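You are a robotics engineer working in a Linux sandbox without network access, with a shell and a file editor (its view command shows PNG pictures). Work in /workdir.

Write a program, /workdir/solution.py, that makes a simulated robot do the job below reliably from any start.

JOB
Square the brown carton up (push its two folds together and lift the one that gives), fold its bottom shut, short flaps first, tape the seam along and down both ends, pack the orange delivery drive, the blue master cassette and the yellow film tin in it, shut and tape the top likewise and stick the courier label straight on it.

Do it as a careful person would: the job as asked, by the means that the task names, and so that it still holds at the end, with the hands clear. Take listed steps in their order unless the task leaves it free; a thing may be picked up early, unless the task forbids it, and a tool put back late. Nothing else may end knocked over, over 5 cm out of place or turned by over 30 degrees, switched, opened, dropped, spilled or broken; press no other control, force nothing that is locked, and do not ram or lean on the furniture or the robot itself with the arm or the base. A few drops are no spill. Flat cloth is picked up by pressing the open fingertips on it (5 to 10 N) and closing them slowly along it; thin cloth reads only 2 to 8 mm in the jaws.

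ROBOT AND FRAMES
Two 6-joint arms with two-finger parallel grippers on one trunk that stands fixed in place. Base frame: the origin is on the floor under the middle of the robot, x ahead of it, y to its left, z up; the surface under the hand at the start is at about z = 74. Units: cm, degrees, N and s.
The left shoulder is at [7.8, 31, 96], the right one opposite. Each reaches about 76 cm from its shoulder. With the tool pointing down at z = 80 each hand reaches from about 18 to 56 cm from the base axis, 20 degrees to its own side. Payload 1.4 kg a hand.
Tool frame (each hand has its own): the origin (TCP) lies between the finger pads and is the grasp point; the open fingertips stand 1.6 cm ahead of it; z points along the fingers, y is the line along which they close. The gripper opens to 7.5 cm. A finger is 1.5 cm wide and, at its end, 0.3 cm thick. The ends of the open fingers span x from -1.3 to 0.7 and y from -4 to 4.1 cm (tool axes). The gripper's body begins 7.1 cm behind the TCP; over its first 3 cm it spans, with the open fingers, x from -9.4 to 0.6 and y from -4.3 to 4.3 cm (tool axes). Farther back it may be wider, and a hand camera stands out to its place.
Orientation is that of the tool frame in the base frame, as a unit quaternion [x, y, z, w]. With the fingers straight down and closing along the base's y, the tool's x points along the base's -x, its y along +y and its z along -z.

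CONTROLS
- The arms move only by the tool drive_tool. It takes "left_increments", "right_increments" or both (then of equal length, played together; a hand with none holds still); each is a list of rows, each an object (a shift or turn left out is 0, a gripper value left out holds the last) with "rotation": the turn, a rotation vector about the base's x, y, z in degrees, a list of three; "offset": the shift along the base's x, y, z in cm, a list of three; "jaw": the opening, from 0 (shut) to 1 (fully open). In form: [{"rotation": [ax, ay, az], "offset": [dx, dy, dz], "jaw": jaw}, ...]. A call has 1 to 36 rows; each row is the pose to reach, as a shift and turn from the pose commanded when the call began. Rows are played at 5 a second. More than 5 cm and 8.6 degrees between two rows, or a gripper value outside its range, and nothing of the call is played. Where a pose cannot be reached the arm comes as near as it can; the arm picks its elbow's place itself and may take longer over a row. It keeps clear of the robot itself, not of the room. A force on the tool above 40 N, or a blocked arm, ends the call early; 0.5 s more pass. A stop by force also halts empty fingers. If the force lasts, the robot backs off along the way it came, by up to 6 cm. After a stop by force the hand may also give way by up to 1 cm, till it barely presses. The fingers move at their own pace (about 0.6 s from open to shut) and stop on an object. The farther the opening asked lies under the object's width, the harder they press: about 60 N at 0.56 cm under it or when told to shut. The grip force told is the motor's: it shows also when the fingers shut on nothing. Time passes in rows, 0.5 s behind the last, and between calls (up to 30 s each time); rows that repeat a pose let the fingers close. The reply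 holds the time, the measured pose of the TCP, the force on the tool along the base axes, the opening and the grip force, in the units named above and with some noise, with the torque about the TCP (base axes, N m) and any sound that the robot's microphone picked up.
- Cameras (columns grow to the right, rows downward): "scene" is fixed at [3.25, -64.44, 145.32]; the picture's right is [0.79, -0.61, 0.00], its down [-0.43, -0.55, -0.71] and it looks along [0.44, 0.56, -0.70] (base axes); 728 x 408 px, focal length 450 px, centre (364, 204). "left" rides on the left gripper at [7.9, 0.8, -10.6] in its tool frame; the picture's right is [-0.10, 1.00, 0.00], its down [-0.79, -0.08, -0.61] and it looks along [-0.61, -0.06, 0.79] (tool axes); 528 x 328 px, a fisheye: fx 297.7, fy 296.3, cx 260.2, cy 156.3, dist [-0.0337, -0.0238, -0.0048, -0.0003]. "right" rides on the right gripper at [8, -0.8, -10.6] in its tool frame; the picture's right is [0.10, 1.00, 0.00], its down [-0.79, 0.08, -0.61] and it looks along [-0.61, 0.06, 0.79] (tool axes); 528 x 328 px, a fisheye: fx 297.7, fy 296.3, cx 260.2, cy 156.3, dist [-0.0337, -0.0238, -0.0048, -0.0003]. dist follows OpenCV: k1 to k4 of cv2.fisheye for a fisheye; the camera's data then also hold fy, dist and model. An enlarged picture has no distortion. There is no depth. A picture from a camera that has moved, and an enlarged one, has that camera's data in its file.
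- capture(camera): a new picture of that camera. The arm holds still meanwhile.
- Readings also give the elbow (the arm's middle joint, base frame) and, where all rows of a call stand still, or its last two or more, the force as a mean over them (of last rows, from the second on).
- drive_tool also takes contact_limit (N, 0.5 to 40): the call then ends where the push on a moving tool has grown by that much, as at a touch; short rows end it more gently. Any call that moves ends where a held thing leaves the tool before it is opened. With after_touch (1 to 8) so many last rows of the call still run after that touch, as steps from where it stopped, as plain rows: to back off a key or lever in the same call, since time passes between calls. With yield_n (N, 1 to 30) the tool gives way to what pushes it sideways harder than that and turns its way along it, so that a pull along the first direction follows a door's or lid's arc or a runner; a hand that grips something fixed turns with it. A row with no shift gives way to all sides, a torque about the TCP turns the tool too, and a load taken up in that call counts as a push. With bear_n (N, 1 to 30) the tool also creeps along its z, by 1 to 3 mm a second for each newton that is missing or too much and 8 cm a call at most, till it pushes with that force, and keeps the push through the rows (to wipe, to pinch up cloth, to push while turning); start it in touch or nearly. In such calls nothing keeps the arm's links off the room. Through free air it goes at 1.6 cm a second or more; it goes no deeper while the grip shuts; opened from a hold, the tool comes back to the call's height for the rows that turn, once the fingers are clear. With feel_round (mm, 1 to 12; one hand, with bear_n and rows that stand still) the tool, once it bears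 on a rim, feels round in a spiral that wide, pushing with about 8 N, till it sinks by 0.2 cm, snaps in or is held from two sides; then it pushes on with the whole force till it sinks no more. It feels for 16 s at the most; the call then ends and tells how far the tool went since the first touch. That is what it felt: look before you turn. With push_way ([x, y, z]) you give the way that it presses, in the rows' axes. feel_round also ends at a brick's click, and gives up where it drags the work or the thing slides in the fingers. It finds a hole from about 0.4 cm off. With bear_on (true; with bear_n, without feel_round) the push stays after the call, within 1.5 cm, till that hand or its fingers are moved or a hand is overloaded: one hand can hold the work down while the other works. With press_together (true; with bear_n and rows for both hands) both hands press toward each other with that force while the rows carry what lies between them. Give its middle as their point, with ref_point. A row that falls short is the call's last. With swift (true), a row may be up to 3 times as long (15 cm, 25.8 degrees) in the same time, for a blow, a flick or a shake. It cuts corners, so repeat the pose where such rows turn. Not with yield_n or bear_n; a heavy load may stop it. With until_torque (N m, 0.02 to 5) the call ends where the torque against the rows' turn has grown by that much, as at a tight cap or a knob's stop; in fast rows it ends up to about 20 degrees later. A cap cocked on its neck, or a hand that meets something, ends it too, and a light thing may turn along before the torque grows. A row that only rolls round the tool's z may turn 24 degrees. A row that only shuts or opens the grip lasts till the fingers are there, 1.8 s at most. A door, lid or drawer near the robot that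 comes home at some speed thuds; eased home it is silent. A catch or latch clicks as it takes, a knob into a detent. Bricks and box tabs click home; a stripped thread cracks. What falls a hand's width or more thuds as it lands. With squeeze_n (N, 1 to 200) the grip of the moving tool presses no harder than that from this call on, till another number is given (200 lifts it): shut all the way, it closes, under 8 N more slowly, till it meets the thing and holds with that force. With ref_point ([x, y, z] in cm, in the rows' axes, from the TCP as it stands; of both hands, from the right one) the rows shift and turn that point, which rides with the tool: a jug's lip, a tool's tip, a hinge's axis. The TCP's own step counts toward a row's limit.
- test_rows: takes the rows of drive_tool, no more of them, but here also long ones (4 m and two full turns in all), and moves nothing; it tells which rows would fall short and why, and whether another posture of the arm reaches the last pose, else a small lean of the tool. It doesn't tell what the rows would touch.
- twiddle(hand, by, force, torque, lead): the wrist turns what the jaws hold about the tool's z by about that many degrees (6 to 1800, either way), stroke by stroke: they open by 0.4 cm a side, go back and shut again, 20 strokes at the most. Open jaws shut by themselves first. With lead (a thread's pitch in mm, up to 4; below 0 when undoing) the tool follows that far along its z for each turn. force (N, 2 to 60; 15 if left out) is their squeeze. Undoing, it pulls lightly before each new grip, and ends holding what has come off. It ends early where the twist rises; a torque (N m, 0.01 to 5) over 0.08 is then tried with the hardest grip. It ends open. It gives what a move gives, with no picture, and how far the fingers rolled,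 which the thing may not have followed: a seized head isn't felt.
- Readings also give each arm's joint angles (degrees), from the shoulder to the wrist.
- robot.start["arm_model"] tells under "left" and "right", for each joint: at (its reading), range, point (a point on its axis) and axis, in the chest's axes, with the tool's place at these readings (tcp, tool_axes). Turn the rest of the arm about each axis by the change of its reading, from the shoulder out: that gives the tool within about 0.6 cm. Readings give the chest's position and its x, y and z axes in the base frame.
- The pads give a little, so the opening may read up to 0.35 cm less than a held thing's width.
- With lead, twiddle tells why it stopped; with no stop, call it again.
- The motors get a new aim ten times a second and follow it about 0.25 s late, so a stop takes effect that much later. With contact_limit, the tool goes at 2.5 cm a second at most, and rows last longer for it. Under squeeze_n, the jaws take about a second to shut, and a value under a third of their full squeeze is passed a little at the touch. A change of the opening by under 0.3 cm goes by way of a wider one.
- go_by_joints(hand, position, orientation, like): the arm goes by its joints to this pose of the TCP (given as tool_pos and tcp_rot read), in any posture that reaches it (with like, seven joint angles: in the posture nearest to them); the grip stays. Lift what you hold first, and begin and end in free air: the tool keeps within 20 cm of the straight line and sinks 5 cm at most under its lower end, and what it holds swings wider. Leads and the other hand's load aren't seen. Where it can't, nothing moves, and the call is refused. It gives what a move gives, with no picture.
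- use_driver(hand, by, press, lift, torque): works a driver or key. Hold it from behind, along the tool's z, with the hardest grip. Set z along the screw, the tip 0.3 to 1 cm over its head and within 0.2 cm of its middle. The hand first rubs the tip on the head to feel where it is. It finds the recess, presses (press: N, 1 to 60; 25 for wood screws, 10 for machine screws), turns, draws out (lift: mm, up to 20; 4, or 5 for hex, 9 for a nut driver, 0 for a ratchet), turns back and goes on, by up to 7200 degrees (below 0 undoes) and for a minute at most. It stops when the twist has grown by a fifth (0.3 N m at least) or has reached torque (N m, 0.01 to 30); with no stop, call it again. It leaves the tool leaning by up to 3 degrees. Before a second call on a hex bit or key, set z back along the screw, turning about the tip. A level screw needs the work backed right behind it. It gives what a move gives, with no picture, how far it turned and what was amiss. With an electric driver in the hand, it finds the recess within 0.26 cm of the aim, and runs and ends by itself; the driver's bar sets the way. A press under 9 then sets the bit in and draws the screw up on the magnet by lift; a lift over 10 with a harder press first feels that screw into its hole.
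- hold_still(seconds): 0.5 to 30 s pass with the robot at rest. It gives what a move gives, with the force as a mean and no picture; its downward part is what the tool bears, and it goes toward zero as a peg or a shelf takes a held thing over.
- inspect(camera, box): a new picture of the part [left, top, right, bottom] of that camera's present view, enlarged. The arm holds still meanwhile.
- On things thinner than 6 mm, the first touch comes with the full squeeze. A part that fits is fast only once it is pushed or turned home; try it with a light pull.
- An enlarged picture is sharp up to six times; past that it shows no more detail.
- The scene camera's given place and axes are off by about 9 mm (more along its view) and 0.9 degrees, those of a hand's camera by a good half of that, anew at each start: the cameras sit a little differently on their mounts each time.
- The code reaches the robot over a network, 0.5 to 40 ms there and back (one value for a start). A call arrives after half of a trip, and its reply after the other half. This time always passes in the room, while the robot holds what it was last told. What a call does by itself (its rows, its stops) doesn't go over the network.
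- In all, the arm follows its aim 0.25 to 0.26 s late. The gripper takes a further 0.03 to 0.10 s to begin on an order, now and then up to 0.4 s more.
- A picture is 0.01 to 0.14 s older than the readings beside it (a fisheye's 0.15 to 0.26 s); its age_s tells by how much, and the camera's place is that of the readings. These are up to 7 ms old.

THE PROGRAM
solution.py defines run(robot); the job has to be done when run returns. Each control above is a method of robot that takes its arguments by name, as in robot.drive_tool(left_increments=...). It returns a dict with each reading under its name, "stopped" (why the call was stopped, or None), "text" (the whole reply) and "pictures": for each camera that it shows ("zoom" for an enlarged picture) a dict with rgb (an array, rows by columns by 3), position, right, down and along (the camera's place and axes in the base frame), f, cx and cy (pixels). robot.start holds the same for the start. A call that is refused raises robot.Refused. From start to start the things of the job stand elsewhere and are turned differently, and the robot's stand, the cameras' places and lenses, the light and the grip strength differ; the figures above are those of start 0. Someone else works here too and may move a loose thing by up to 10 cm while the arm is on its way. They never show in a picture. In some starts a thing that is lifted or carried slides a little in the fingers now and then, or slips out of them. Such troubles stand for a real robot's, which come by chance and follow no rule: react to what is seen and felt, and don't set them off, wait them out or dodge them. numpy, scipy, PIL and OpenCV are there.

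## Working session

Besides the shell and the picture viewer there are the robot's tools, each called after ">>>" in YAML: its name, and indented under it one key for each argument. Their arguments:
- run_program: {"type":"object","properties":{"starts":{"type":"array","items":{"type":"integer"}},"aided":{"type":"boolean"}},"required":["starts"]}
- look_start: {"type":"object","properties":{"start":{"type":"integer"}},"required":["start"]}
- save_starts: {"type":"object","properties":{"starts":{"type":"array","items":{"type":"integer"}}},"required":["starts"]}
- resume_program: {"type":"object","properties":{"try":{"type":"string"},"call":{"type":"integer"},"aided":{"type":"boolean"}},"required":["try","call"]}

Start 0 reads:
t: 0.0
left_tool_pos: [35.37, 48.55, 95.49]
left_tcp_rot: [-0.002, 1.0, 0.009, 0.003]
left_force: [0.4, -0.4, -0.2]
left_wrist_torque: [0.0, -0.01, 0.01]
left_width: 7.51
left_grip_force: 0.1
left_joint angles: [-28.5, 24.7, 0.0, 80.0, 74.5, 90.7, -28.2]
left_elbow: [17.5, 36.2, 119.99]
right_tool_pos: [37.74, -19.09, 95.51]
right_tcp_rot: [-0.001, 1.0, 0.004, 0.001]
right_force: [-0.1, -0.2, 0.2]
right_wrist_torque: [0.02, 0.0, -0.01]
right_width: 7.51
right_grip_force: 0.0
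right_joint angles: [16.6, 23.3, 0.0, 82.1, 74.4, 89.6, 16.5]
right_elbow: [17.89, -26.39, 120.29]
chest position: [-0.01, -0.01, 95.99]
chest axes: [[1.0, 0.0, 0.0], [0.0, 1.0, 0.0], [0.0, 0.0, 1.0]]
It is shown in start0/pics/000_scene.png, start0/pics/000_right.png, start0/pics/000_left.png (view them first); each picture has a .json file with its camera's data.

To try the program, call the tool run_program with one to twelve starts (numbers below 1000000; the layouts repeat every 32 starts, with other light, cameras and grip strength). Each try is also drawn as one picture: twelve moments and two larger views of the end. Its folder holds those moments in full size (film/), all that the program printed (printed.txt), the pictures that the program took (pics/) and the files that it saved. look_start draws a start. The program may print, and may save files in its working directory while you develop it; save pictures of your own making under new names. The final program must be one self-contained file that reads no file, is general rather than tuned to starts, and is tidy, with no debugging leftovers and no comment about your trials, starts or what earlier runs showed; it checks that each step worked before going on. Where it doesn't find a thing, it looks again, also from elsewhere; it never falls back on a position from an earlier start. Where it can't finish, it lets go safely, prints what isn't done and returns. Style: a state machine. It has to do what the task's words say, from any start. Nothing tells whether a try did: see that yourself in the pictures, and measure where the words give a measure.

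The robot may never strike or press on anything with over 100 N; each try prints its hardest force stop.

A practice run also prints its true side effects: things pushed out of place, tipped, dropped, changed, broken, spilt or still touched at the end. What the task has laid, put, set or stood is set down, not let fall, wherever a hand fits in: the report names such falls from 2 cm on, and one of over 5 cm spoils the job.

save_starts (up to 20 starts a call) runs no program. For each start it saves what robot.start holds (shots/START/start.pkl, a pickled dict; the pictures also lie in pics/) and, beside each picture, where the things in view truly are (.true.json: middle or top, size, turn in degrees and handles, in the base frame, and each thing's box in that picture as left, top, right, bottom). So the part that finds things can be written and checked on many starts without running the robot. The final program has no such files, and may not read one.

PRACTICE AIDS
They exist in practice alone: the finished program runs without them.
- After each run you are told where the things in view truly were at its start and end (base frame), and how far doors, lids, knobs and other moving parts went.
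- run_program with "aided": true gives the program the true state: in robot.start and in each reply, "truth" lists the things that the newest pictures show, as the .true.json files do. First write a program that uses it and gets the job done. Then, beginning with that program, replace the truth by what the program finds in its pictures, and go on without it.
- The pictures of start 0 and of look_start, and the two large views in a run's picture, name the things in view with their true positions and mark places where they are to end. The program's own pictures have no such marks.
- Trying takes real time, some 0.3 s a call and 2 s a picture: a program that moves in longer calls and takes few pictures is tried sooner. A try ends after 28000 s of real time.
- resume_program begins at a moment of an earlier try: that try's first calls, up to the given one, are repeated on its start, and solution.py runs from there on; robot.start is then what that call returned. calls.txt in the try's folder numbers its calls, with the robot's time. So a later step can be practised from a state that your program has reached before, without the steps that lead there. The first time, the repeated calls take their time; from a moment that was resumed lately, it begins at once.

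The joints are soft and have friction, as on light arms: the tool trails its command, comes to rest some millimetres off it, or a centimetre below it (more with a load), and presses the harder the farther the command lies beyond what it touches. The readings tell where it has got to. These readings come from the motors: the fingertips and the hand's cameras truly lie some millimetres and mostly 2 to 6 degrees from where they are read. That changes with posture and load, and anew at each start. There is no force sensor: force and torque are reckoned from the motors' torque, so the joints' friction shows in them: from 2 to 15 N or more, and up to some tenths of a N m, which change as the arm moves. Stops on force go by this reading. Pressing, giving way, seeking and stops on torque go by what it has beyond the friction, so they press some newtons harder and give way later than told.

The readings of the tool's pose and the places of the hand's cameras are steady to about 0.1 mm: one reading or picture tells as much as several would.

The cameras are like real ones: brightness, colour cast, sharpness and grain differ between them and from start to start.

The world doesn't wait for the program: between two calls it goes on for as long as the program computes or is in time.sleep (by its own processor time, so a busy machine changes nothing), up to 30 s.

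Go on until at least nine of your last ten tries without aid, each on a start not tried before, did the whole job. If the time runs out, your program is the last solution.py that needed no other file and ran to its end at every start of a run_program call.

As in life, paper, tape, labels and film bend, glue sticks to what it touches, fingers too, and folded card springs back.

```bash
cd /workdir; ls -laR . | head -50; cat start0/pics/*.json; nproc; free -g; python3 -V; pip list 2>/dev/null
```

```text
.:
total 16
drwxr-xr-x  4 agent agent 4096 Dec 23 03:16 .
drwxr-xr-x 22 root  root  4096 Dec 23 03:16 ..
drwxr-xr-x  2 agent agent 4096 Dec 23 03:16 pics
drwxr-xr-x  3 agent agent 4096 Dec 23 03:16 start0

./pics:
total 8
drwxr-xr-x 2 agent agent 4096 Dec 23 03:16 .
drwxr-xr-x 4 agent agent 4096 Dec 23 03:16 ..

./start0:
total 12
drwxr-xr-x 3 agent agent 4096 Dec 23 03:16 .
drwxr-xr-x 4 agent agent 4096 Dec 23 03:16 ..
drwxr-xr-x 2 agent agent 4096 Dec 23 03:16 pics

./start0/pics:
total 988
drwxr-xr-x 2 agent agent   4096 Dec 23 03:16 .
drwxr-xr-x 3 agent agent   4096 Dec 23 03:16 ..
-rw-r--r-- 1 agent agent    275 Jan  1  1970 000_left.json
-rw-r--r-- 1 agent agent 255164 Jan  1  1970 000_left.png
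-rw-r--r-- 1 agent agent    275 Jan  1  1970 000_right.json
-rw-r--r-- 1 agent agent 297964 Jan  1  1970 000_right.png
-rw-r--r-- 1 agent agent    194 Jan  1  1970 000_scene.json
-rw-r--r-- 1 agent agent 432192 Jan  1  1970 000_scene.png
{"position": [27.46, 49.12, 106.16], "right": [0.0953, 0.9953, 0.0172], "down": [0.7859, -0.0859, 0.6124], "along": [0.611, -0.0448, -0.7904], "f": 297.7, "cx": 260.2, "cy": 156.3, "fy": 296.3, "dist": [-0.0337, -0.0238, -0.0048, -0.0003], "model": "fisheye", "age_s": 0.232}{"position": [29.71, -19.97, 106.24], "right": [-0.0967, 0.9953, 0.0088], "down": [0.7873, 0.071, 0.6124], "along": [0.6089, 0.0662, -0.7905], "f": 297.7, "cx": 260.2, "cy": 156.3, "fy": 296.3, "dist": [-0.0337, -0.0238, -0.0048, -0.0003], "model": "fisheye", "age_s": 0.222}{"position": [3.25, -64.44, 145.32], "right": [0.7913, -0.6114, 0.0], "down": [-0.4286, -0.5547, -0.7132], "along": [0.436, 0.5643, -0.701], "f": 450.1, "cx": 364.0, "cy": 204.0, "age_s": 0.024}2
               total        used        free      shared  buff/cache   available
Mem:               3           0           3           0           0           3
Swap:              0           0           0
Python 3.13.15
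```

View /workdir/start0/pics/000_scene.png

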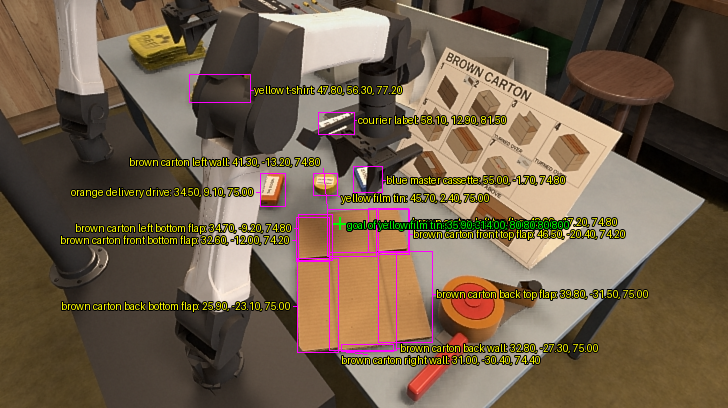

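View /workdir/start0/pics/000_right.png

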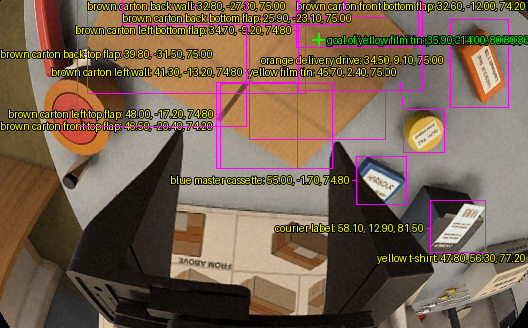

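View /workdir/start0/pics/000_left.png

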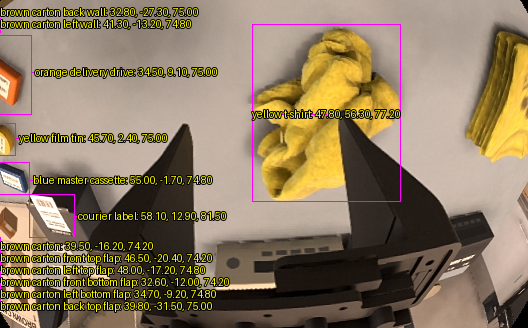

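>>> save_starts:
  starts: [0,1,2,3,4,5,6,7,8,9,10,11]

```text
shots/0: start.pkl, pics/000_scene.true.json, pics/000_right.true.json, pics/000_left.true.json
shots/1: start.pkl, pics/000_scene.true.json, pics/000_right.true.json, pics/000_left.true.json
shots/2: start.pkl, pics/000_scene.true.json, pics/000_right.true.json, pics/000_left.true.json
shots/3: start.pkl, pics/000_scene.true.json, pics/000_right.true.json, pics/000_left.true.json
shots/4: start.pkl, pics/000_scene.true.json, pics/000_right.true.json, pics/000_left.true.json
shots/5: start.pkl, pics/000_scene.true.json, pics/000_right.true.json, pics/000_left.true.json
shots/6: start.pkl, pics/000_scene.true.json, pics/000_right.true.json, pics/000_left.true.json
shots/7: start.pkl, pics/000_scene.true.json, pics/000_right.true.json, pics/000_left.true.json
shots/8: start.pkl, pics/000_scene.true.json, pics/000_right.true.json, pics/000_left.true.json
shots/9: start.pkl, pics/000_scene.true.json, pics/000_right.true.json, pics/000_left.true.json
shots/10: start.pkl, pics/000_scene.true.json, pics/000_right.true.json, pics/000_left.true.json
shots/11: start.pkl, pics/000_scene.true.json, pics/000_right.true.json, pics/000_left.true.json
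```

```bash
cd /workdir; ls shots/0 shots/0/pics; python3 -c "
import json
d=json.load(open('shots/0/pics/000_scene.true.json'))
print(type(d))
if isinstance(d,dict):
  for k,v in d.items():
    if isinstance(v,list):
      print(k)
      for x in v: print('  ',x)
    else: print(k,v)
else:
  for x in d: print(x)
"
python3 -c "
import pickle
d=pickle.load(open('shots/0/start.pkl','rb'))
for k,v in d.items():
  if k=='pictures':
    for c,p in v.items(): print(c,{a:(b if a!='rgb' else b.shape) for a,b in p.items()})
  else: print(k,v)
"; python3 -c "
import cv2,scipy,numpy,PIL; print(cv2.__version__,scipy.__version__,numpy.__version__,PIL.__version__)
import importlib
for m in ['matplotlib','mujoco','torch','sklearn','skimage','numba']:
  try: importlib.import_module(m); print(m,'ok')
  except Exception as e: print(m,'no')
"; which gcc g++ cc
```

```text
shots/0:
pics
start.pkl

shots/0/pics:
000_left.json
000_left.png
000_left.true.json
000_right.json
000_right.png
000_right.true.json
000_scene.json
000_scene.png
000_scene.true.json
<class 'dict'>
time_s 0.0
things
   {'name': 'brown carton', 'centre': [39.5, -16.2, 74.2], 'size': [20.0, 9.6, 0.4], 'yaw': -121.0, 'tilt': 0, 'foot_top_z': [74.0, 74.3]}
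   {'name': 'orange delivery drive', 'centre': [34.5, 9.1, 75.0], 'size': [9.5, 5.5, 2.0], 'yaw': -132.0, 'tilt': 0, 'foot_top_z': [74.0, 76.0], 'box': [260, 173, 285, 206]}
   {'name': 'brown carton inside', 'top': [35.9, -14.0, 80.8], 'size': [18.8, 11.8], 'yaw': -121.0}
   {'name': 'blue master cassette', 'centre': [55.0, -1.7, 74.8], 'size': [7.5, 5.2, 1.7], 'yaw': 68.0, 'tilt': 0, 'foot_top_z': [74.0, 75.7], 'box': [353, 166, 382, 192]}
   {'name': 'yellow film tin', 'centre': [45.7, 2.4, 75.0], 'size': [5.6, 5.6, 2.1], 'yaw': -41.0, 'tilt': 0, 'foot_top_z': [74.0, 76.1], 'box': [313, 173, 337, 195]}
   {'name': 'courier label', 'centre': [58.1, 12.9, 81.5], 'size': [5.6, 10.0, 0.0], 'yaw': -97.0, 'tilt': 0, 'foot_top_z': [81.4, 81.6], 'box': [318, 112, 354, 134]}
   {'name': 'brown carton left wall', 'centre': [41.3, -13.2, 74.8], 'moves': 'turns', 'axis': [-0.86, 0.52, 0.0], 'pivot': [38.0, -18.8, 74.8], 'now': 2.0, 'shut_open': [90.0, 0.0], 'box': [327, 209, 376, 256]}
   {'name': 'brown carton back wall', 'centre': [32.8, -27.3, 75.0], 'moves': 'turns', 'axis': [-0.86, 0.52, 0.0], 'pivot': [27.7, -35.9, 74.8], 'now': 178.0, 'shut_open': [90.0, 0.0], 'box': [329, 252, 396, 350]}
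   {'name': 'brown carton front top flap', 'centre': [46.5, -20.4, 74.2], 'handles': [[48.6, -21.7, 74.2]], 'moves': 'turns', 'axis': [-0.52, -0.86, 0.0], 'pivot': [43.7, -18.7, 74.2], 'now': 0.0, 'shut_open': [90.0, 0.0], 'box': [378, 209, 409, 254]}
   {'name': 'brown carton left top flap', 'centre': [48.0, -17.2, 74.8], 'handles': [[50.1, -18.5, 74.8]], 'moves': 'turns', 'axis': [0.52, 0.86, -0.03], 'pivot': [45.1, -15.5, 74.8], 'now': 0.0, 'shut_open': [90.0, 0.0], 'box': [368, 208, 408, 252]}
   {'name': 'brown carton front bottom flap', 'centre': [32.6, -12.0, 74.2], 'handles': [[32.1, -8.0, 74.2]], 'moves': 'turns', 'axis': [0.52, 0.86, 0.0], 'pivot': [35.4, -13.7, 74.2], 'now': 0.0, 'shut_open': [90.0, 0.0], 'box': [296, 217, 329, 261]}
   {'name': 'yellow t-shirt', 'centre': [47.8, 56.3, 77.2], 'corners': [[45.8, 67.1, 74.2], [35.6, 58.3, 74.2], [45.1, 47.8, 75.9], [58.5, 53.6, 77.3]], 'top_z': 84.1, 'own_corners': [[45.4, 53.6, 74.1], [46.4, 59.4, 74.1], [44.9, 65.4, 74.1], [52.4, 51.6, 74.1]], 'lies_open': 0.2, 'neck': [49.0, 58.0, 79.8], 'box': [189, 74, 250, 102]}
   {'name': 'brown carton left bottom flap', 'centre': [34.7, -9.2, 74.8], 'handles': [[31.5, -9.7, 74.9]], 'moves': 'turns', 'axis': [-0.52, -0.86, 0.03], 'pivot': [37.5, -10.9, 74.8], 'now': 0.0, 'shut_open': [90.0, 0.0], 'box': [298, 214, 332, 260]}
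   {'name': 'brown carton back top flap', 'centre': [39.8, -31.5, 75.0], 'handles': [[41.9, -32.8, 75.0]], 'moves': 'turns', 'axis': [0.52, 0.86, 0.0], 'pivot': [37.0, -29.8, 75.0], 'now': 0.0, 'shut_open': [90.0, 0.0], 'box': [378, 251, 432, 342]}
   {'name': 'brown carton back bottom flap', 'centre': [25.9, -23.1, 75.0], 'handles': [[22.1, -24.6, 75.0]], 'moves': 'turns', 'axis': [-0.52, -0.86, 0.0], 'pivot': [28.7, -24.9, 75.0], 'now': 0.0, 'shut_open': [90.0, 0.0], 'box': [297, 258, 338, 352]}
   {'name': 'brown carton right wall', 'centre': [31.0, -30.4, 74.4], 'moves': 'turns', 'axis': [-0.86, 0.52, 0.0], 'pivot': [34.4, -24.8, 74.3], 'now': 2.0, 'shut_open': [90.0, 0.0], 'box': [341, 344, 393, 351]}
stopped None
text t: 0.0
left_tool_pos: [35.37, 48.55, 95.49]
left_tcp_rot: [-0.002, 1.0, 0.009, 0.003]
left_force: [0.4, -0.4, -0.2]
left_wrist_torque: [0.0, -0.01, 0.01]
left_width: 7.51
left_grip_force: 0.1
left_joint angles: [-28.5, 24.7, 0.0, 80.0, 74.5, 90.7, -28.2]
left_elbow: [17.5, 36.2, 119.99]
right_tool_pos: [37.74, -19.09, 95.51]
right_tcp_rot: [-0.001, 1.0, 0.004, 0.001]
right_force: [-0.1, -0.2, 0.2]
right_wrist_torque: [0.02, 0.0, -0.01]
right_width: 7.51
right_grip_force: 0.0
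right_joint angles: [16.6, 23.3, 0.0, 82.1, 74.4, 89.6, 16.5]
right_elbow: [17.89, -26.39, 120.29]
chest position: [-0.01, -0.01, 95.99]
chest axes: [[1.0, 0.0, 0.0], [0.0, 1.0, 0.0], [0.0, 0.0, 1.0]]
t 0.0
left_tool_pos [35.37, 48.55, 95.49]
left_tcp_rot [-0.002, 1.0, 0.009, 0.003]
left_force [0.4, -0.4, -0.2]
left_wrist_torque [0.0, -0.01, 0.01]
left_width 7.51
left_grip_force 0.1
left_joint angles [-28.5, 24.7, 0.0, 80.0, 74.5, 90.7, -28.2]
left_elbow [17.5, 36.2, 119.99]
right_tool_pos [37.74, -19.09, 95.51]
right_tcp_rot [-0.001, 1.0, 0.004, 0.001]
right_force [-0.1, -0.2, 0.2]
right_wrist_torque [0.02, 0.0, -0.01]
right_width 7.51
right_grip_force 0.0
right_joint angles [16.6, 23.3, 0.0, 82.1, 74.4, 89.6, 16.5]
right_elbow [17.89, -26.39, 120.29]
chest position [-0.01, -0.01, 95.99]
chest axes [[1.0, 0.0, 0.0], [0.0, 1.0, 0.0], [0.0, 0.0, 1.0]]
scene {'position': array([  3.25, -64.44, 145.32]), 'right': array([ 0.7913, -0.6114,  0.    ]), 'down': array([-0.4286, -0.5547, -0.7132]), 'along': array([ 0.436 ,  0.5643, -0.701 ]), 'f': 450.1, 'cx': 364.0, 'cy': 204.0, 'age_s': 0.024, 'rgb': (408, 728, 3)}
right {'position': array([ 29.71, -19.97, 106.24]), 'right': array([-0.0967,  0.9953,  0.0088]), 'down': array([0.7873, 0.071 , 0.6124]), 'along': array([ 0.6089,  0.0662, -0.7905]), 'f': 297.7, 'cx': 260.2, 'cy': 156.3, 'fy': 296.3, 'dist': array([-0.0337, -0.0238, -0.0048, -0.0003]), 'model': 'fisheye', 'age_s': 0.222, 'rgb': (328, 528, 3)}
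left {'position': array([ 27.46,  49.12, 106.16]), 'right': array([0.0953, 0.9953, 0.0172]), 'down': array([ 0.7859, -0.0859,  0.6124]), 'along': array([ 0.611 , -0.0448, -0.7904]), 'f': 297.7, 'cx': 260.2, 'cy': 156.3, 'fy': 296.3, 'dist': array([-0.0337, -0.0238, -0.0048, -0.0003]), 'model': 'fisheye', 'age_s': 0.232, 'rgb': (328, 528, 3)}
arm_model {'left': {'at': [-28.48, 24.72, 0.0, 80.05, 74.54, 90.72, -28.24], 'range': [[-148.0, 173.0], [-88.0, 118.0], [0.0, 0.0], [2.0, 175.0], [-88.0, 88.0], [2.0, 178.0], [-118.0, 118.0]], 'point': [[6.0, 30.0, -4.09], [7.76, 30.95, 0.0], [7.76, 30.95, 0.0], [17.46, 36.22, 23.98], [39.63, 48.24, 23.54], [43.18, 50.17, 16.19], [39.72, 48.35, 12.61]], 'axis': [[0.0, 0.0, -1.0], [-0.4769, 0.879, 0.0], [0.0, 0.0, 0.0], [-0.4769, 0.879, 0.0], [-0.4769, 0.879, 0.0], [0.8789, 0.4769, 0.0121], [-0.0046, -0.0168, 0.9998]], 'slides': [False, False, False, False, False, False, False], 'tcp': [35.38, 48.55, -0.51], 'tool_axes': [[-1.0, -0.0042, -0.0047], [-0.0043, 0.9999, 0.0168], [0.0046, 0.0168, -0.9998]]}, 'right': {'at': [16.62, 23.27, 0.0, 82.12, 74.35, 89.55, 16.54], 'range': [[-148.0, 173.0], [-88.0, 118.0], [0.0, 0.0], [2.0, 175.0], [-88.0, 88.0], [2.0, 178.0], [-118.0, 118.0]], 'point': [[6.0, -30.0, -4.09], [7.92, -29.43, 0.0], [7.92, -29.43, 0.0], [17.91, -26.44, 24.25], [42.07, -19.23, 23.53], [45.89, -18.1, 16.15], [42.11, -19.19, 12.61]], 'axis': [[0.0, 0.0, 1.0], [-0.286, 0.9582, 0.0], [0.0, 0.0, 0.0], [-0.286, 0.9582, 0.0], [-0.286, 0.9582, 0.0], [-0.9582, -0.286, -0.0045], [0.0021, 0.0088, -1.0]], 'slides': [False, False, False, False, False, False, False], 'tcp': [37.74, -19.08, -0.5], 'tool_axes': [[-1.0, -0.0013, -0.0021], [-0.0013, 1.0, 0.0088], [0.0021, 0.0088, -1.0]]}}
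4.12.0 1.16.1 2.3.5 12.3.0
matplotlib no
mujoco ok
torch no
sklearn no
skimage no
numba nowhich: no gcc in (/usr/local/sbin:/usr/local/bin:/usr/sbin:/usr/bin:/sbin:/bin)
which: no g++ in (/usr/local/sbin:/usr/local/bin:/usr/sbin:/usr/bin:/sbin:/bin)
which: no cc in (/usr/local/sbin:/usr/local/bin:/usr/sbin:/usr/bin:/sbin:/bin)
```

```bash
cd /workdir; mkdir -p tmp tools; cat > tools/mont.py <<'E'
import sys,cv2,numpy as np
def mont(files,out,cols=2,scale=1.0,crop=None,label=True):
    ims=[]
    for f in files:
        im=cv2.imread(f) if isinstance(f,str) else f
        if crop: im=im[crop[1]:crop[3],crop[0]:crop[2]]
        im=cv2.resize(im,None,fx=scale,fy=scale,interpolation=cv2.INTER_CUBIC if scale>1 else cv2.INTER_AREA)
        if label and isinstance(f,str): cv2.putText(im,f[-28:],(3,12),0,0.4,(0,255,255),1)
        ims.append(im)
    h=max(i.shape[0] for i in ims);w=max(i.shape[1] for i in ims)
    rows=(len(ims)+cols-1)//cols
    M=np.zeros((rows*h,cols*w,3),np.uint8)
    for k,i in enumerate(ims):
        M[k//cols*h:k//cols*h+i.shape[0],k%cols*w:k%cols*w+i.shape[1]]=i
    cv2.imwrite(out,M)
if __name__=='__main__':
    import argparse
    a=argparse.ArgumentParser();a.add_argument('out');a.add_argument('files',nargs='+');a.add_argument('-c',type=int,default=2);a.add_argument('-s',type=float,default=1);a.add_argument('--crop',type=int,nargs=4)
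    a=a.parse_args();mont(a.files,a.out,a.c,a.s,a.crop)
E
python3 tools/mont.py tmp/a.png shots/{0,1,2,3,4,5}/pics/000_scene.png; python3 tools/mont.py tmp/b.png shots/{6,7,8,9,10,11}/pics/000_scene.png
python3 -c "
import json
for s in range(12):
  T={}
  for c in ['scene','left','right']:
    for t in json.load(open(f'shots/{s}/pics/000_{c}.true.json'))['things']: T[t['name']]=t
  print(s)
  for n,t in T.items():
    if 'flap' in n or 'wall' in n: continue
    t=dict(t);t.pop('box',None);t.pop('name');print('   ',n,str(t)[:200])
"
```

```text
0
    brown carton {'centre': [39.5, -16.2, 74.2], 'size': [20.0, 9.6, 0.4], 'yaw': -121.0, 'tilt': 0, 'foot_top_z': [74.0, 74.3]}
    orange delivery drive {'centre': [34.5, 9.1, 75.0], 'size': [9.5, 5.5, 2.0], 'yaw': -132.0, 'tilt': 0, 'foot_top_z': [74.0, 76.0]}
    brown carton inside {'top': [35.9, -14.0, 80.8], 'size': [18.8, 11.8], 'yaw': -121.0}
    blue master cassette {'centre': [55.0, -1.7, 74.8], 'size': [7.5, 5.2, 1.7], 'yaw': 68.0, 'tilt': 0, 'foot_top_z': [74.0, 75.7]}
    yellow film tin {'centre': [45.7, 2.4, 75.0], 'size': [5.6, 5.6, 2.1], 'yaw': -41.0, 'tilt': 0, 'foot_top_z': [74.0, 76.1]}
    courier label {'centre': [58.1, 12.9, 81.5], 'size': [5.6, 10.0, 0.0], 'yaw': -97.0, 'tilt': 0, 'foot_top_z': [81.4, 81.6]}
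    yellow t-shirt {'centre': [47.8, 56.3, 77.2], 'corners': [[45.8, 67.1, 74.2], [35.6, 58.3, 74.2], [45.1, 47.8, 75.9], [58.5, 53.6, 77.3]], 'top_z': 84.1, 'own_corners': [[45.4, 53.6, 74.1], [46.4, 59.4, 74.1], [44.9
1
    brown carton {'centre': [38.0, -11.9, 74.2], 'size': [20.0, 9.6, 0.4], 'yaw': -103.0, 'tilt': 0, 'foot_top_z': [74.0, 74.3]}
    orange delivery drive {'centre': [31.9, 6.8, 75.0], 'size': [9.5, 5.5, 2.0], 'yaw': -97.0, 'tilt': 0, 'foot_top_z': [74.0, 76.0]}
    brown carton inside {'top': [33.9, -11.0, 80.8], 'size': [18.8, 11.8], 'yaw': -103.0}
    blue master cassette {'centre': [43.5, 7.5, 74.8], 'size': [7.5, 5.2, 1.7], 'yaw': 37.0, 'tilt': 0, 'foot_top_z': [74.0, 75.7]}
    yellow film tin {'centre': [38.3, 23.0, 75.0], 'size': [5.6, 5.6, 2.1], 'yaw': -98.0, 'tilt': 0, 'foot_top_z': [74.0, 76.1]}
    courier label {'centre': [58.1, 11.6, 81.5], 'size': [5.6, 10.0, 0.0], 'yaw': -97.0, 'tilt': 0, 'foot_top_z': [81.4, 81.6]}
    label feeder {'centre': [61.4, 11.2, 77.7], 'size': [12.0, 11.8, 7.5], 'yaw': -97.0, 'tilt': 0, 'foot_top_z': [74.0, 81.5]}
2
    brown carton {'centre': [39.4, -21.0, 74.2], 'size': [20.0, 9.6, 0.4], 'yaw': -83.0, 'tilt': 0, 'foot_top_z': [74.0, 74.3]}
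    orange delivery drive {'centre': [31.7, -2.7, 75.0], 'size': [9.5, 5.5, 2.0], 'yaw': -84.0, 'tilt': 0, 'foot_top_z': [74.0, 76.0]}
    brown carton inside {'top': [35.2, -21.5, 80.8], 'size': [18.8, 11.8], 'yaw': -83.0}
    blue master cassette {'centre': [40.3, -2.5, 74.8], 'size': [7.5, 5.2, 1.7], 'yaw': -101.0, 'tilt': 0, 'foot_top_z': [74.0, 75.7]}
    yellow film tin {'centre': [49.2, -4.3, 75.0], 'size': [5.6, 5.6, 2.1], 'yaw': 149.0, 'tilt': 0, 'foot_top_z': [74.0, 76.1]}
    courier label {'centre': [57.5, 8.2, 81.5], 'size': [5.6, 10.0, 0.0], 'yaw': -79.0, 'tilt': 0, 'foot_top_z': [81.4, 81.6]}
    yellow t-shirt {'centre': [47.8, 46.3, 77.2], 'corners': [[45.8, 57.1, 74.2], [35.6, 48.3, 74.2], [45.1, 37.8, 75.9], [58.5, 43.6, 77.3]], 'top_z': 84.1, 'own_corners': [[45.4, 43.6, 74.1], [46.4, 49.4, 74.1], [44.9
    carton leaflet {'centre': [71.7, -25.0, 87.3], 'size': [42.0, 19.3, 26.5], 'yaw': -88.0, 'tilt': 0, 'foot_top_z': [74.0, 100.5]}
3
    brown carton {'centre': [37.7, -13.8, 74.2], 'size': [20.0, 9.6, 0.4], 'yaw': -84.0, 'tilt': 0, 'foot_top_z': [74.0, 74.3]}
    orange delivery drive {'centre': [43.4, 7.9, 75.0], 'size': [9.5, 5.5, 2.0], 'yaw': -42.0, 'tilt': 0, 'foot_top_z': [74.0, 76.0]}
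    brown carton inside {'top': [33.5, -14.2, 80.8], 'size': [18.8, 11.8], 'yaw': -84.0}
    blue master cassette {'centre': [49.4, 21.2, 74.8], 'size': [7.5, 5.2, 1.7], 'yaw': -108.0, 'tilt': 0, 'foot_top_z': [74.0, 75.7]}
    yellow film tin {'centre': [61.1, -10.7, 75.0], 'size': [5.6, 5.6, 2.1], 'yaw': -32.0, 'tilt': 0, 'foot_top_z': [74.0, 76.1]}
    courier label {'centre': [58.8, 19.6, 81.5], 'size': [5.6, 10.0, 0.0], 'yaw': -76.0, 'tilt': 0, 'foot_top_z': [81.4, 81.6]}
4
    brown carton {'centre': [46.0, -0.9, 74.2], 'size': [20.0, 9.6, 0.4], 'yaw': -86.0, 'tilt': 0, 'foot_top_z': [74.0, 74.3]}
    orange delivery drive {'centre': [39.8, 16.9, 75.0], 'size': [9.5, 5.5, 2.0], 'yaw': -102.0, 'tilt': 0, 'foot_top_z': [74.0, 76.0]}
    brown carton inside {'top': [41.8, -1.2, 80.8], 'size': [18.8, 11.8], 'yaw': -86.0}
    blue master cassette {'centre': [61.8, 4.5, 74.8], 'size': [7.5, 5.2, 1.7], 'yaw': -85.0, 'tilt': 0, 'foot_top_z': [74.0, 75.7]}
    yellow film tin {'centre': [60.2, 14.8, 75.0], 'size': [5.6, 5.6, 2.1], 'yaw': -172.0, 'tilt': 0, 'foot_top_z': [74.0, 76.1]}
    courier label {'centre': [68.3, 21.5, 81.5], 'size': [5.6, 10.0, 0.0], 'yaw': -88.0, 'tilt': 0, 'foot_top_z': [81.4, 81.6]}
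5
    orange delivery drive {'centre': [38.9, 9.4, 75.0], 'size': [9.5, 5.5, 2.0], 'yaw': 58.0, 'tilt': 0, 'foot_top_z': [74.0, 76.0]}
    brown carton inside {'top': [47.9, -6.2, 80.8], 'size': [18.8, 11.8], 'yaw': -93.0}
    blue master cassette {'centre': [40.5, 21.5, 74.8], 'size': [7.5, 5.2, 1.7], 'yaw': -37.0, 'tilt': 0, 'foot_top_z': [74.0, 75.7]}
    yellow film tin {'centre': [53.3, 9.1, 75.0], 'size': [5.6, 5.6, 2.1], 'yaw': 163.0, 'tilt': 0, 'foot_top_z': [74.0, 76.1]}
    courier label {'centre': [62.1, 20.7, 81.5], 'size': [5.6, 10.0, 0.0], 'yaw': -57.0, 'tilt': 0, 'foot_top_z': [81.4, 81.6]}
    red tape gun {'centre': [48.1, -37.0, 76.9], 'size': [30.7, 12.5, 5.8], 'yaw': 1.0, 'tilt': 0, 'foot_top_z': [74.0, 79.8], 'handles': [[38.7, -38.8, 76.9]]}
6
    brown carton {'centre': [47.1, -2.8, 74.2], 'size': [20.0, 9.6, 0.4], 'yaw': -85.0, 'tilt': 0, 'foot_top_z': [74.0, 74.3]}
    orange delivery drive {'centre': [34.3, 20.8, 75.0], 'size': [9.5, 5.5, 2.0], 'yaw': 9.0, 'tilt': 0, 'foot_top_z': [74.0, 76.0]}
    brown carton inside {'top': [42.9, -3.2, 80.8], 'size': [18.8, 11.8], 'yaw': -85.0}
    blue master cassette {'centre': [48.5, 30.5, 74.8], 'size': [7.5, 5.2, 1.7], 'yaw': 48.0, 'tilt': 0, 'foot_top_z': [74.0, 75.7]}
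    yellow film tin {'centre': [45.0, 14.4, 75.0], 'size': [5.6, 5.6, 2.1], 'yaw': 175.0, 'tilt': 0, 'foot_top_z': [74.0, 76.1]}
    courier label {'centre': [62.4, 26.8, 81.5], 'size': [5.6, 10.0, 0.0], 'yaw': -116.0, 'tilt': 0, 'foot_top_z': [81.4, 81.6]}
    red tape gun {'centre': [50.1, -31.9, 76.9], 'size': [30.7, 12.5, 5.8], 'yaw': 6.0, 'tilt': 0, 'foot_top_z': [74.0, 79.8], 'handles': [[41.0, -34.6, 76.9]]}
    yellow t-shirt {'centre': [52.8, 66.3, 77.2], 'corners': [[50.8, 77.1, 74.2], [40.6, 68.3, 74.2], [50.1, 57.8, 75.9], [63.5, 63.6, 77.3]], 'top_z': 84.1, 'own_corners': [[50.4, 63.6, 74.1], [51.4, 69.4, 74.1], [49.9
7
    brown carton {'centre': [38.5, -2.8, 74.2], 'size': [20.0, 9.6, 0.4], 'yaw': -79.0, 'tilt': 0, 'foot_top_z': [74.0, 74.3]}
    orange delivery drive {'centre': [51.6, 28.0, 75.0], 'size': [9.5, 5.5, 2.0], 'yaw': -88.0, 'tilt': 0, 'foot_top_z': [74.0, 76.0]}
    brown carton inside {'top': [34.4, -3.6, 80.8], 'size': [18.8, 11.8], 'yaw': -79.0}
    blue master cassette {'centre': [37.4, 24.3, 74.8], 'size': [7.5, 5.2, 1.7], 'yaw': -139.0, 'tilt': 0, 'foot_top_z': [74.0, 75.7]}
    yellow film tin {'centre': [60.0, 6.1, 75.0], 'size': [5.6, 5.6, 2.1], 'yaw': -176.0, 'tilt': 0, 'foot_top_z': [74.0, 76.1]}
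    courier label {'centre': [59.3, 22.2, 81.5], 'size': [5.6, 10.0, 0.0], 'yaw': -86.0, 'tilt': 0, 'foot_top_z': [81.4, 81.6]}
8
    brown carton {'centre': [50.8, -12.1, 74.2], 'size': [20.0, 9.6, 0.4], 'yaw': -113.0, 'tilt': 0, 'foot_top_z': [74.0, 74.3]}
    orange delivery drive {'centre': [47.9, 9.6, 75.0], 'size': [9.5, 5.5, 2.0], 'yaw': -103.0, 'tilt': 0, 'foot_top_z': [74.0, 76.0]}
    brown carton inside {'top': [46.9, -10.5, 80.8], 'size': [18.8, 11.8], 'yaw': -113.0}
    blue master cassette {'centre': [60.4, 19.3, 74.8], 'size': [7.5, 5.2, 1.7], 'yaw': 157.0, 'tilt': 0, 'foot_top_z': [74.0, 75.7]}
    yellow film tin {'centre': [70.9, -5.2, 75.0], 'size': [5.6, 5.6, 2.1], 'yaw': -121.0, 'tilt': 0, 'foot_top_z': [74.0, 76.1]}
    courier label {'centre': [76.5, 15.0, 81.5], 'size': [5.6, 10.0, 0.0], 'yaw': -113.0, 'tilt': 0, 'foot_top_z': [81.4, 81.6]}
    yellow t-shirt {'centre': [62.8, 56.3, 77.2], 'corners': [[60.8, 67.1, 74.2], [50.6, 58.3, 74.2], [60.1, 47.8, 75.9], [73.5, 53.6, 77.3]], 'top_z': 84.1, 'own_corners': [[60.4, 53.6, 74.1], [61.4, 59.4, 74.1], [59.9
9
    orange delivery drive {'centre': [35.0, 22.5, 75.0], 'size': [9.5, 5.5, 2.0], 'yaw': -117.0, 'tilt': 0, 'foot_top_z': [74.0, 76.0]}
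    brown carton inside {'top': [45.0, -4.2, 80.8], 'size': [18.8, 11.8], 'yaw': -92.0}
    blue master cassette {'centre': [48.9, 22.3, 74.8], 'size': [7.5, 5.2, 1.7], 'yaw': -39.0, 'tilt': 0, 'foot_top_z': [74.0, 75.7]}
    yellow film tin {'centre': [45.8, 11.6, 75.0], 'size': [5.6, 5.6, 2.1], 'yaw': -80.0, 'tilt': 0, 'foot_top_z': [74.0, 76.1]}
    courier label {'centre': [61.9, 17.4, 81.5], 'size': [5.6, 10.0, 0.0], 'yaw': -53.0, 'tilt': 0, 'foot_top_z': [81.4, 81.6]}
    label feeder {'centre': [64.5, 19.4, 77.7], 'size': [12.0, 11.8, 7.5], 'yaw': -53.0, 'tilt': 0, 'foot_top_z': [74.0, 81.5]}
10
    brown carton {'centre': [42.6, -16.1, 74.2], 'size': [20.0, 9.6, 0.4], 'yaw': -70.0, 'tilt': 0, 'foot_top_z': [74.0, 74.3]}
    orange delivery drive {'centre': [39.6, 14.1, 75.0], 'size': [9.5, 5.5, 2.0], 'yaw': -82.0, 'tilt': 0, 'foot_top_z': [74.0, 76.0]}
    brown carton inside {'top': [38.6, -17.5, 80.8], 'size': [18.8, 11.8], 'yaw': -70.0}
    blue master cassette {'centre': [52.8, 25.6, 74.8], 'size': [7.5, 5.2, 1.7], 'yaw': -83.0, 'tilt': 0, 'foot_top_z': [74.0, 75.7]}
    yellow film tin {'centre': [35.1, 1.7, 75.0], 'size': [5.6, 5.6, 2.1], 'yaw': 42.0, 'tilt': 0, 'foot_top_z': [74.0, 76.1]}
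    courier label {'centre': [56.1, 7.6, 81.5], 'size': [5.6, 10.0, 0.0], 'yaw': -92.0, 'tilt': 0, 'foot_top_z': [81.4, 81.6]}
    red tape gun {'centre': [45.9, -45.0, 76.9], 'size': [30.7, 12.5, 5.8], 'yaw': 0.0, 'tilt': 0, 'foot_top_z': [74.0, 79.8], 'handles': [[36.6, -46.7, 76.9]]}
    yellow t-shirt {'centre': [52.8, 56.3, 77.2], 'corners': [[50.8, 67.1, 74.2], [40.6, 58.3, 74.2], [50.1, 47.8, 75.9], [63.5, 53.6, 77.3]], 'top_z': 84.1, 'own_corners': [[50.4, 53.6, 74.1], [51.4, 59.4, 74.1], [49.9
11
    brown carton {'centre': [41.5, -15.3, 74.2], 'size': [20.0, 9.6, 0.4], 'yaw': -105.0, 'tilt': 0, 'foot_top_z': [74.0, 74.3]}
    orange delivery drive {'centre': [35.2, 14.0, 75.0], 'size': [9.5, 5.5, 2.0], 'yaw': -151.0, 'tilt': 0, 'foot_top_z': [74.0, 76.0]}
    brown carton inside {'top': [37.5, -14.3, 80.8], 'size': [18.8, 11.8], 'yaw': -105.0}
    blue master cassette {'centre': [47.7, 6.1, 74.8], 'size': [7.5, 5.2, 1.7], 'yaw': -114.0, 'tilt': 0, 'foot_top_z': [74.0, 75.7]}
    yellow film tin {'centre': [41.0, 24.3, 75.0], 'size': [5.6, 5.6, 2.1], 'yaw': -63.0, 'tilt': 0, 'foot_top_z': [74.0, 76.1]}
    courier label {'centre': [62.8, 13.0, 81.5], 'size': [5.6, 10.0, 0.0], 'yaw': -50.0, 'tilt': 0, 'foot_top_z': [81.4, 81.6]}
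```

View /workdir/tmp/a.png

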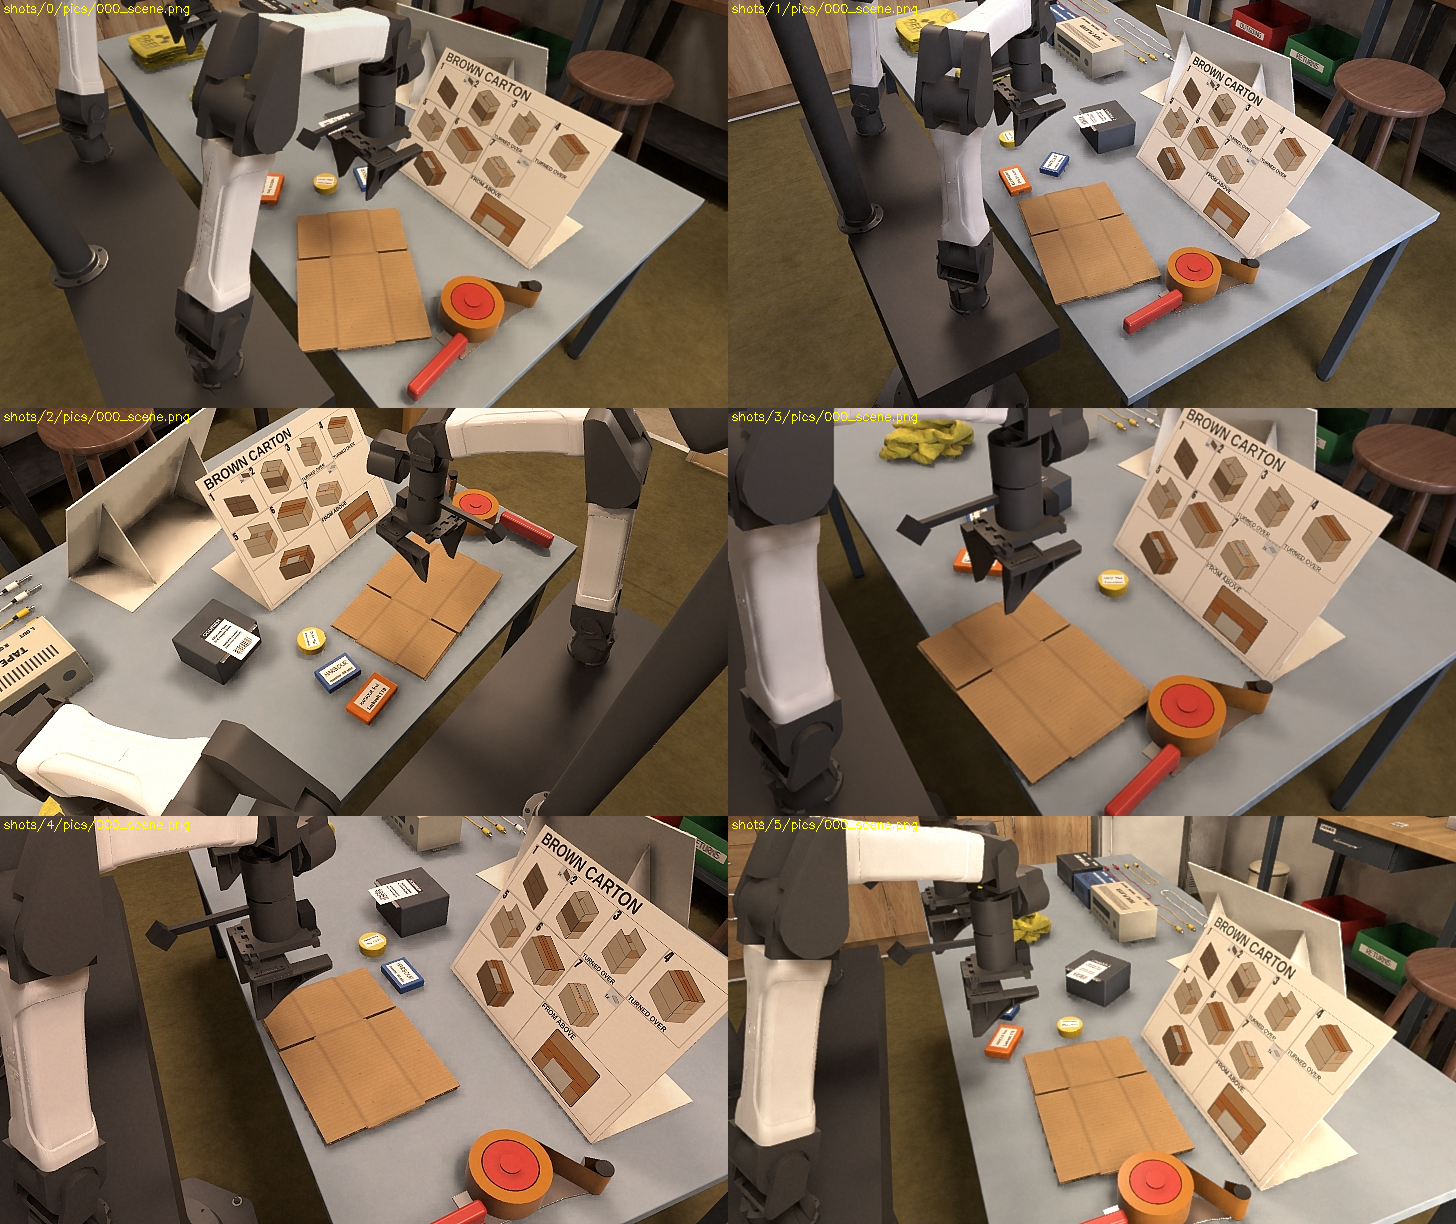

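View /workdir/tmp/b.png

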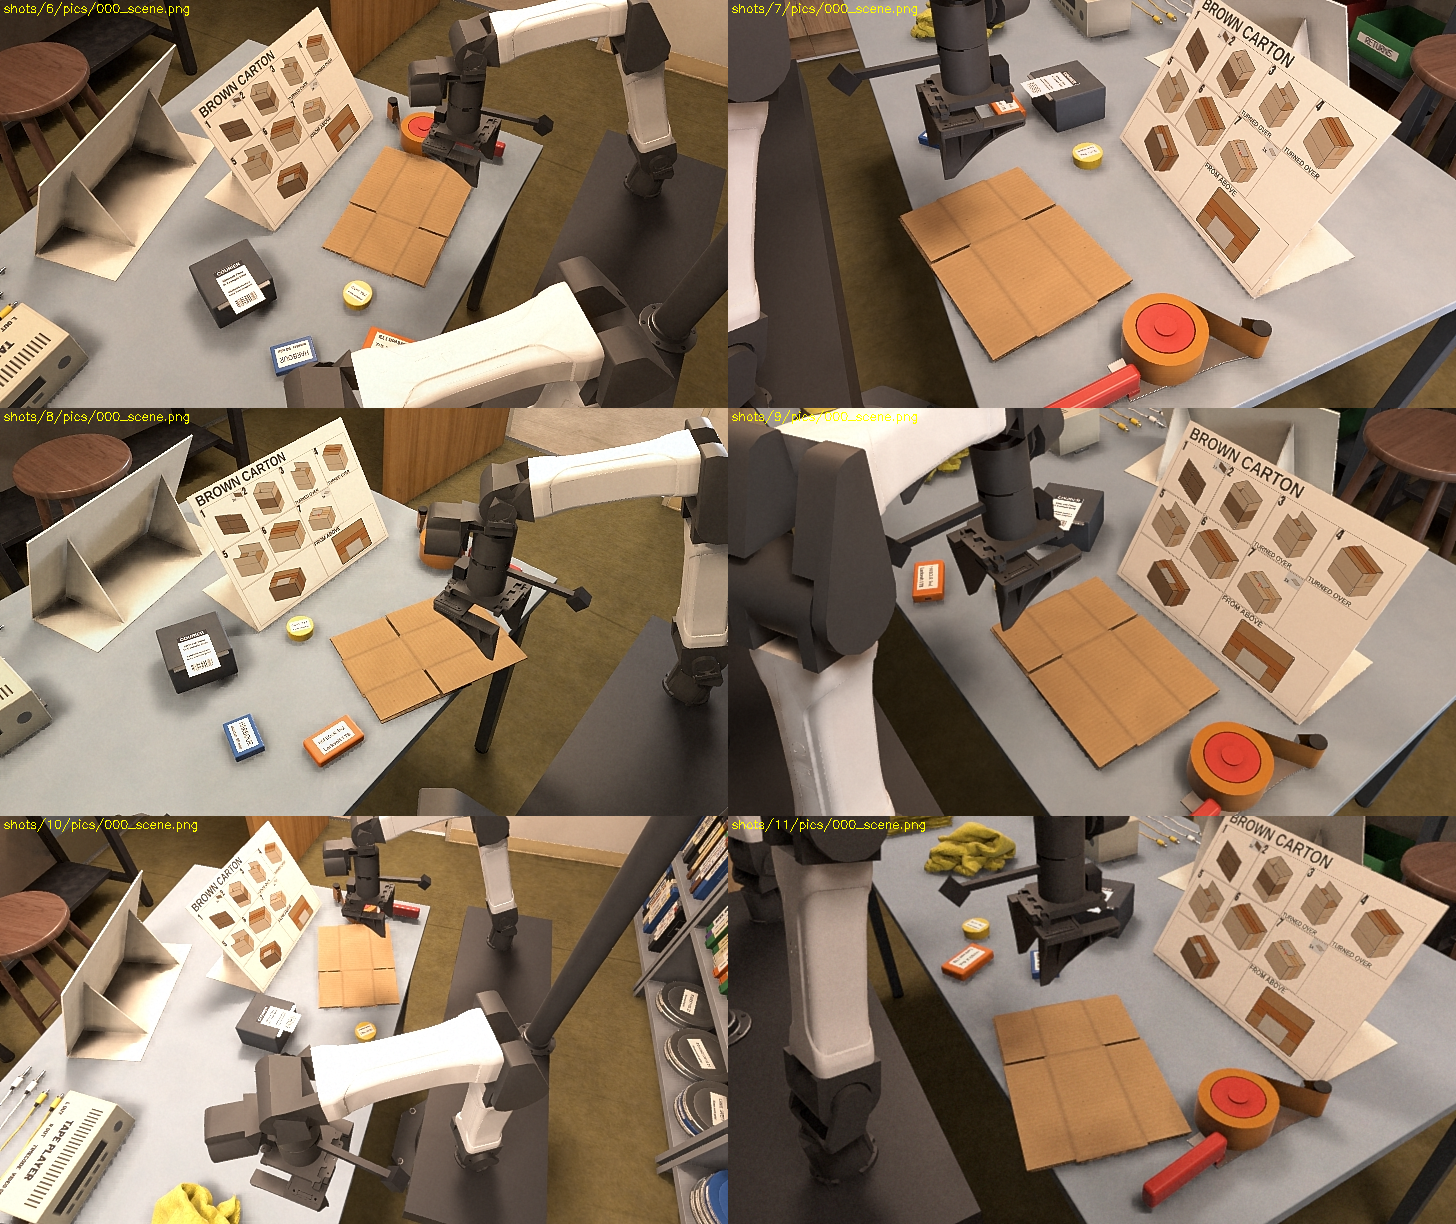

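```bash
cd /workdir; cat > solution.py <<'E'
import numpy as np, json
def run(robot):
    print(robot.start.keys())
    for t in robot.start.get('truth',[]): print(t)
    print([a for a in dir(robot) if not a.startswith('_')])
    for box in ([390,0,680,165],[390,130,680,295],[400,30,540,110],[500,70,640,180],[400,90,560,200],[460,170,600,280],[300,270,560,408],[440,290,570,380],[270,45,400,135],[160,160,420,370],[80,0,340,190]):
        r=robot.inspect(camera='scene',box=box)
        print(r['text'])
    for t in r.get('truth',[]): print(t)
E
```

```text
(no output)
```

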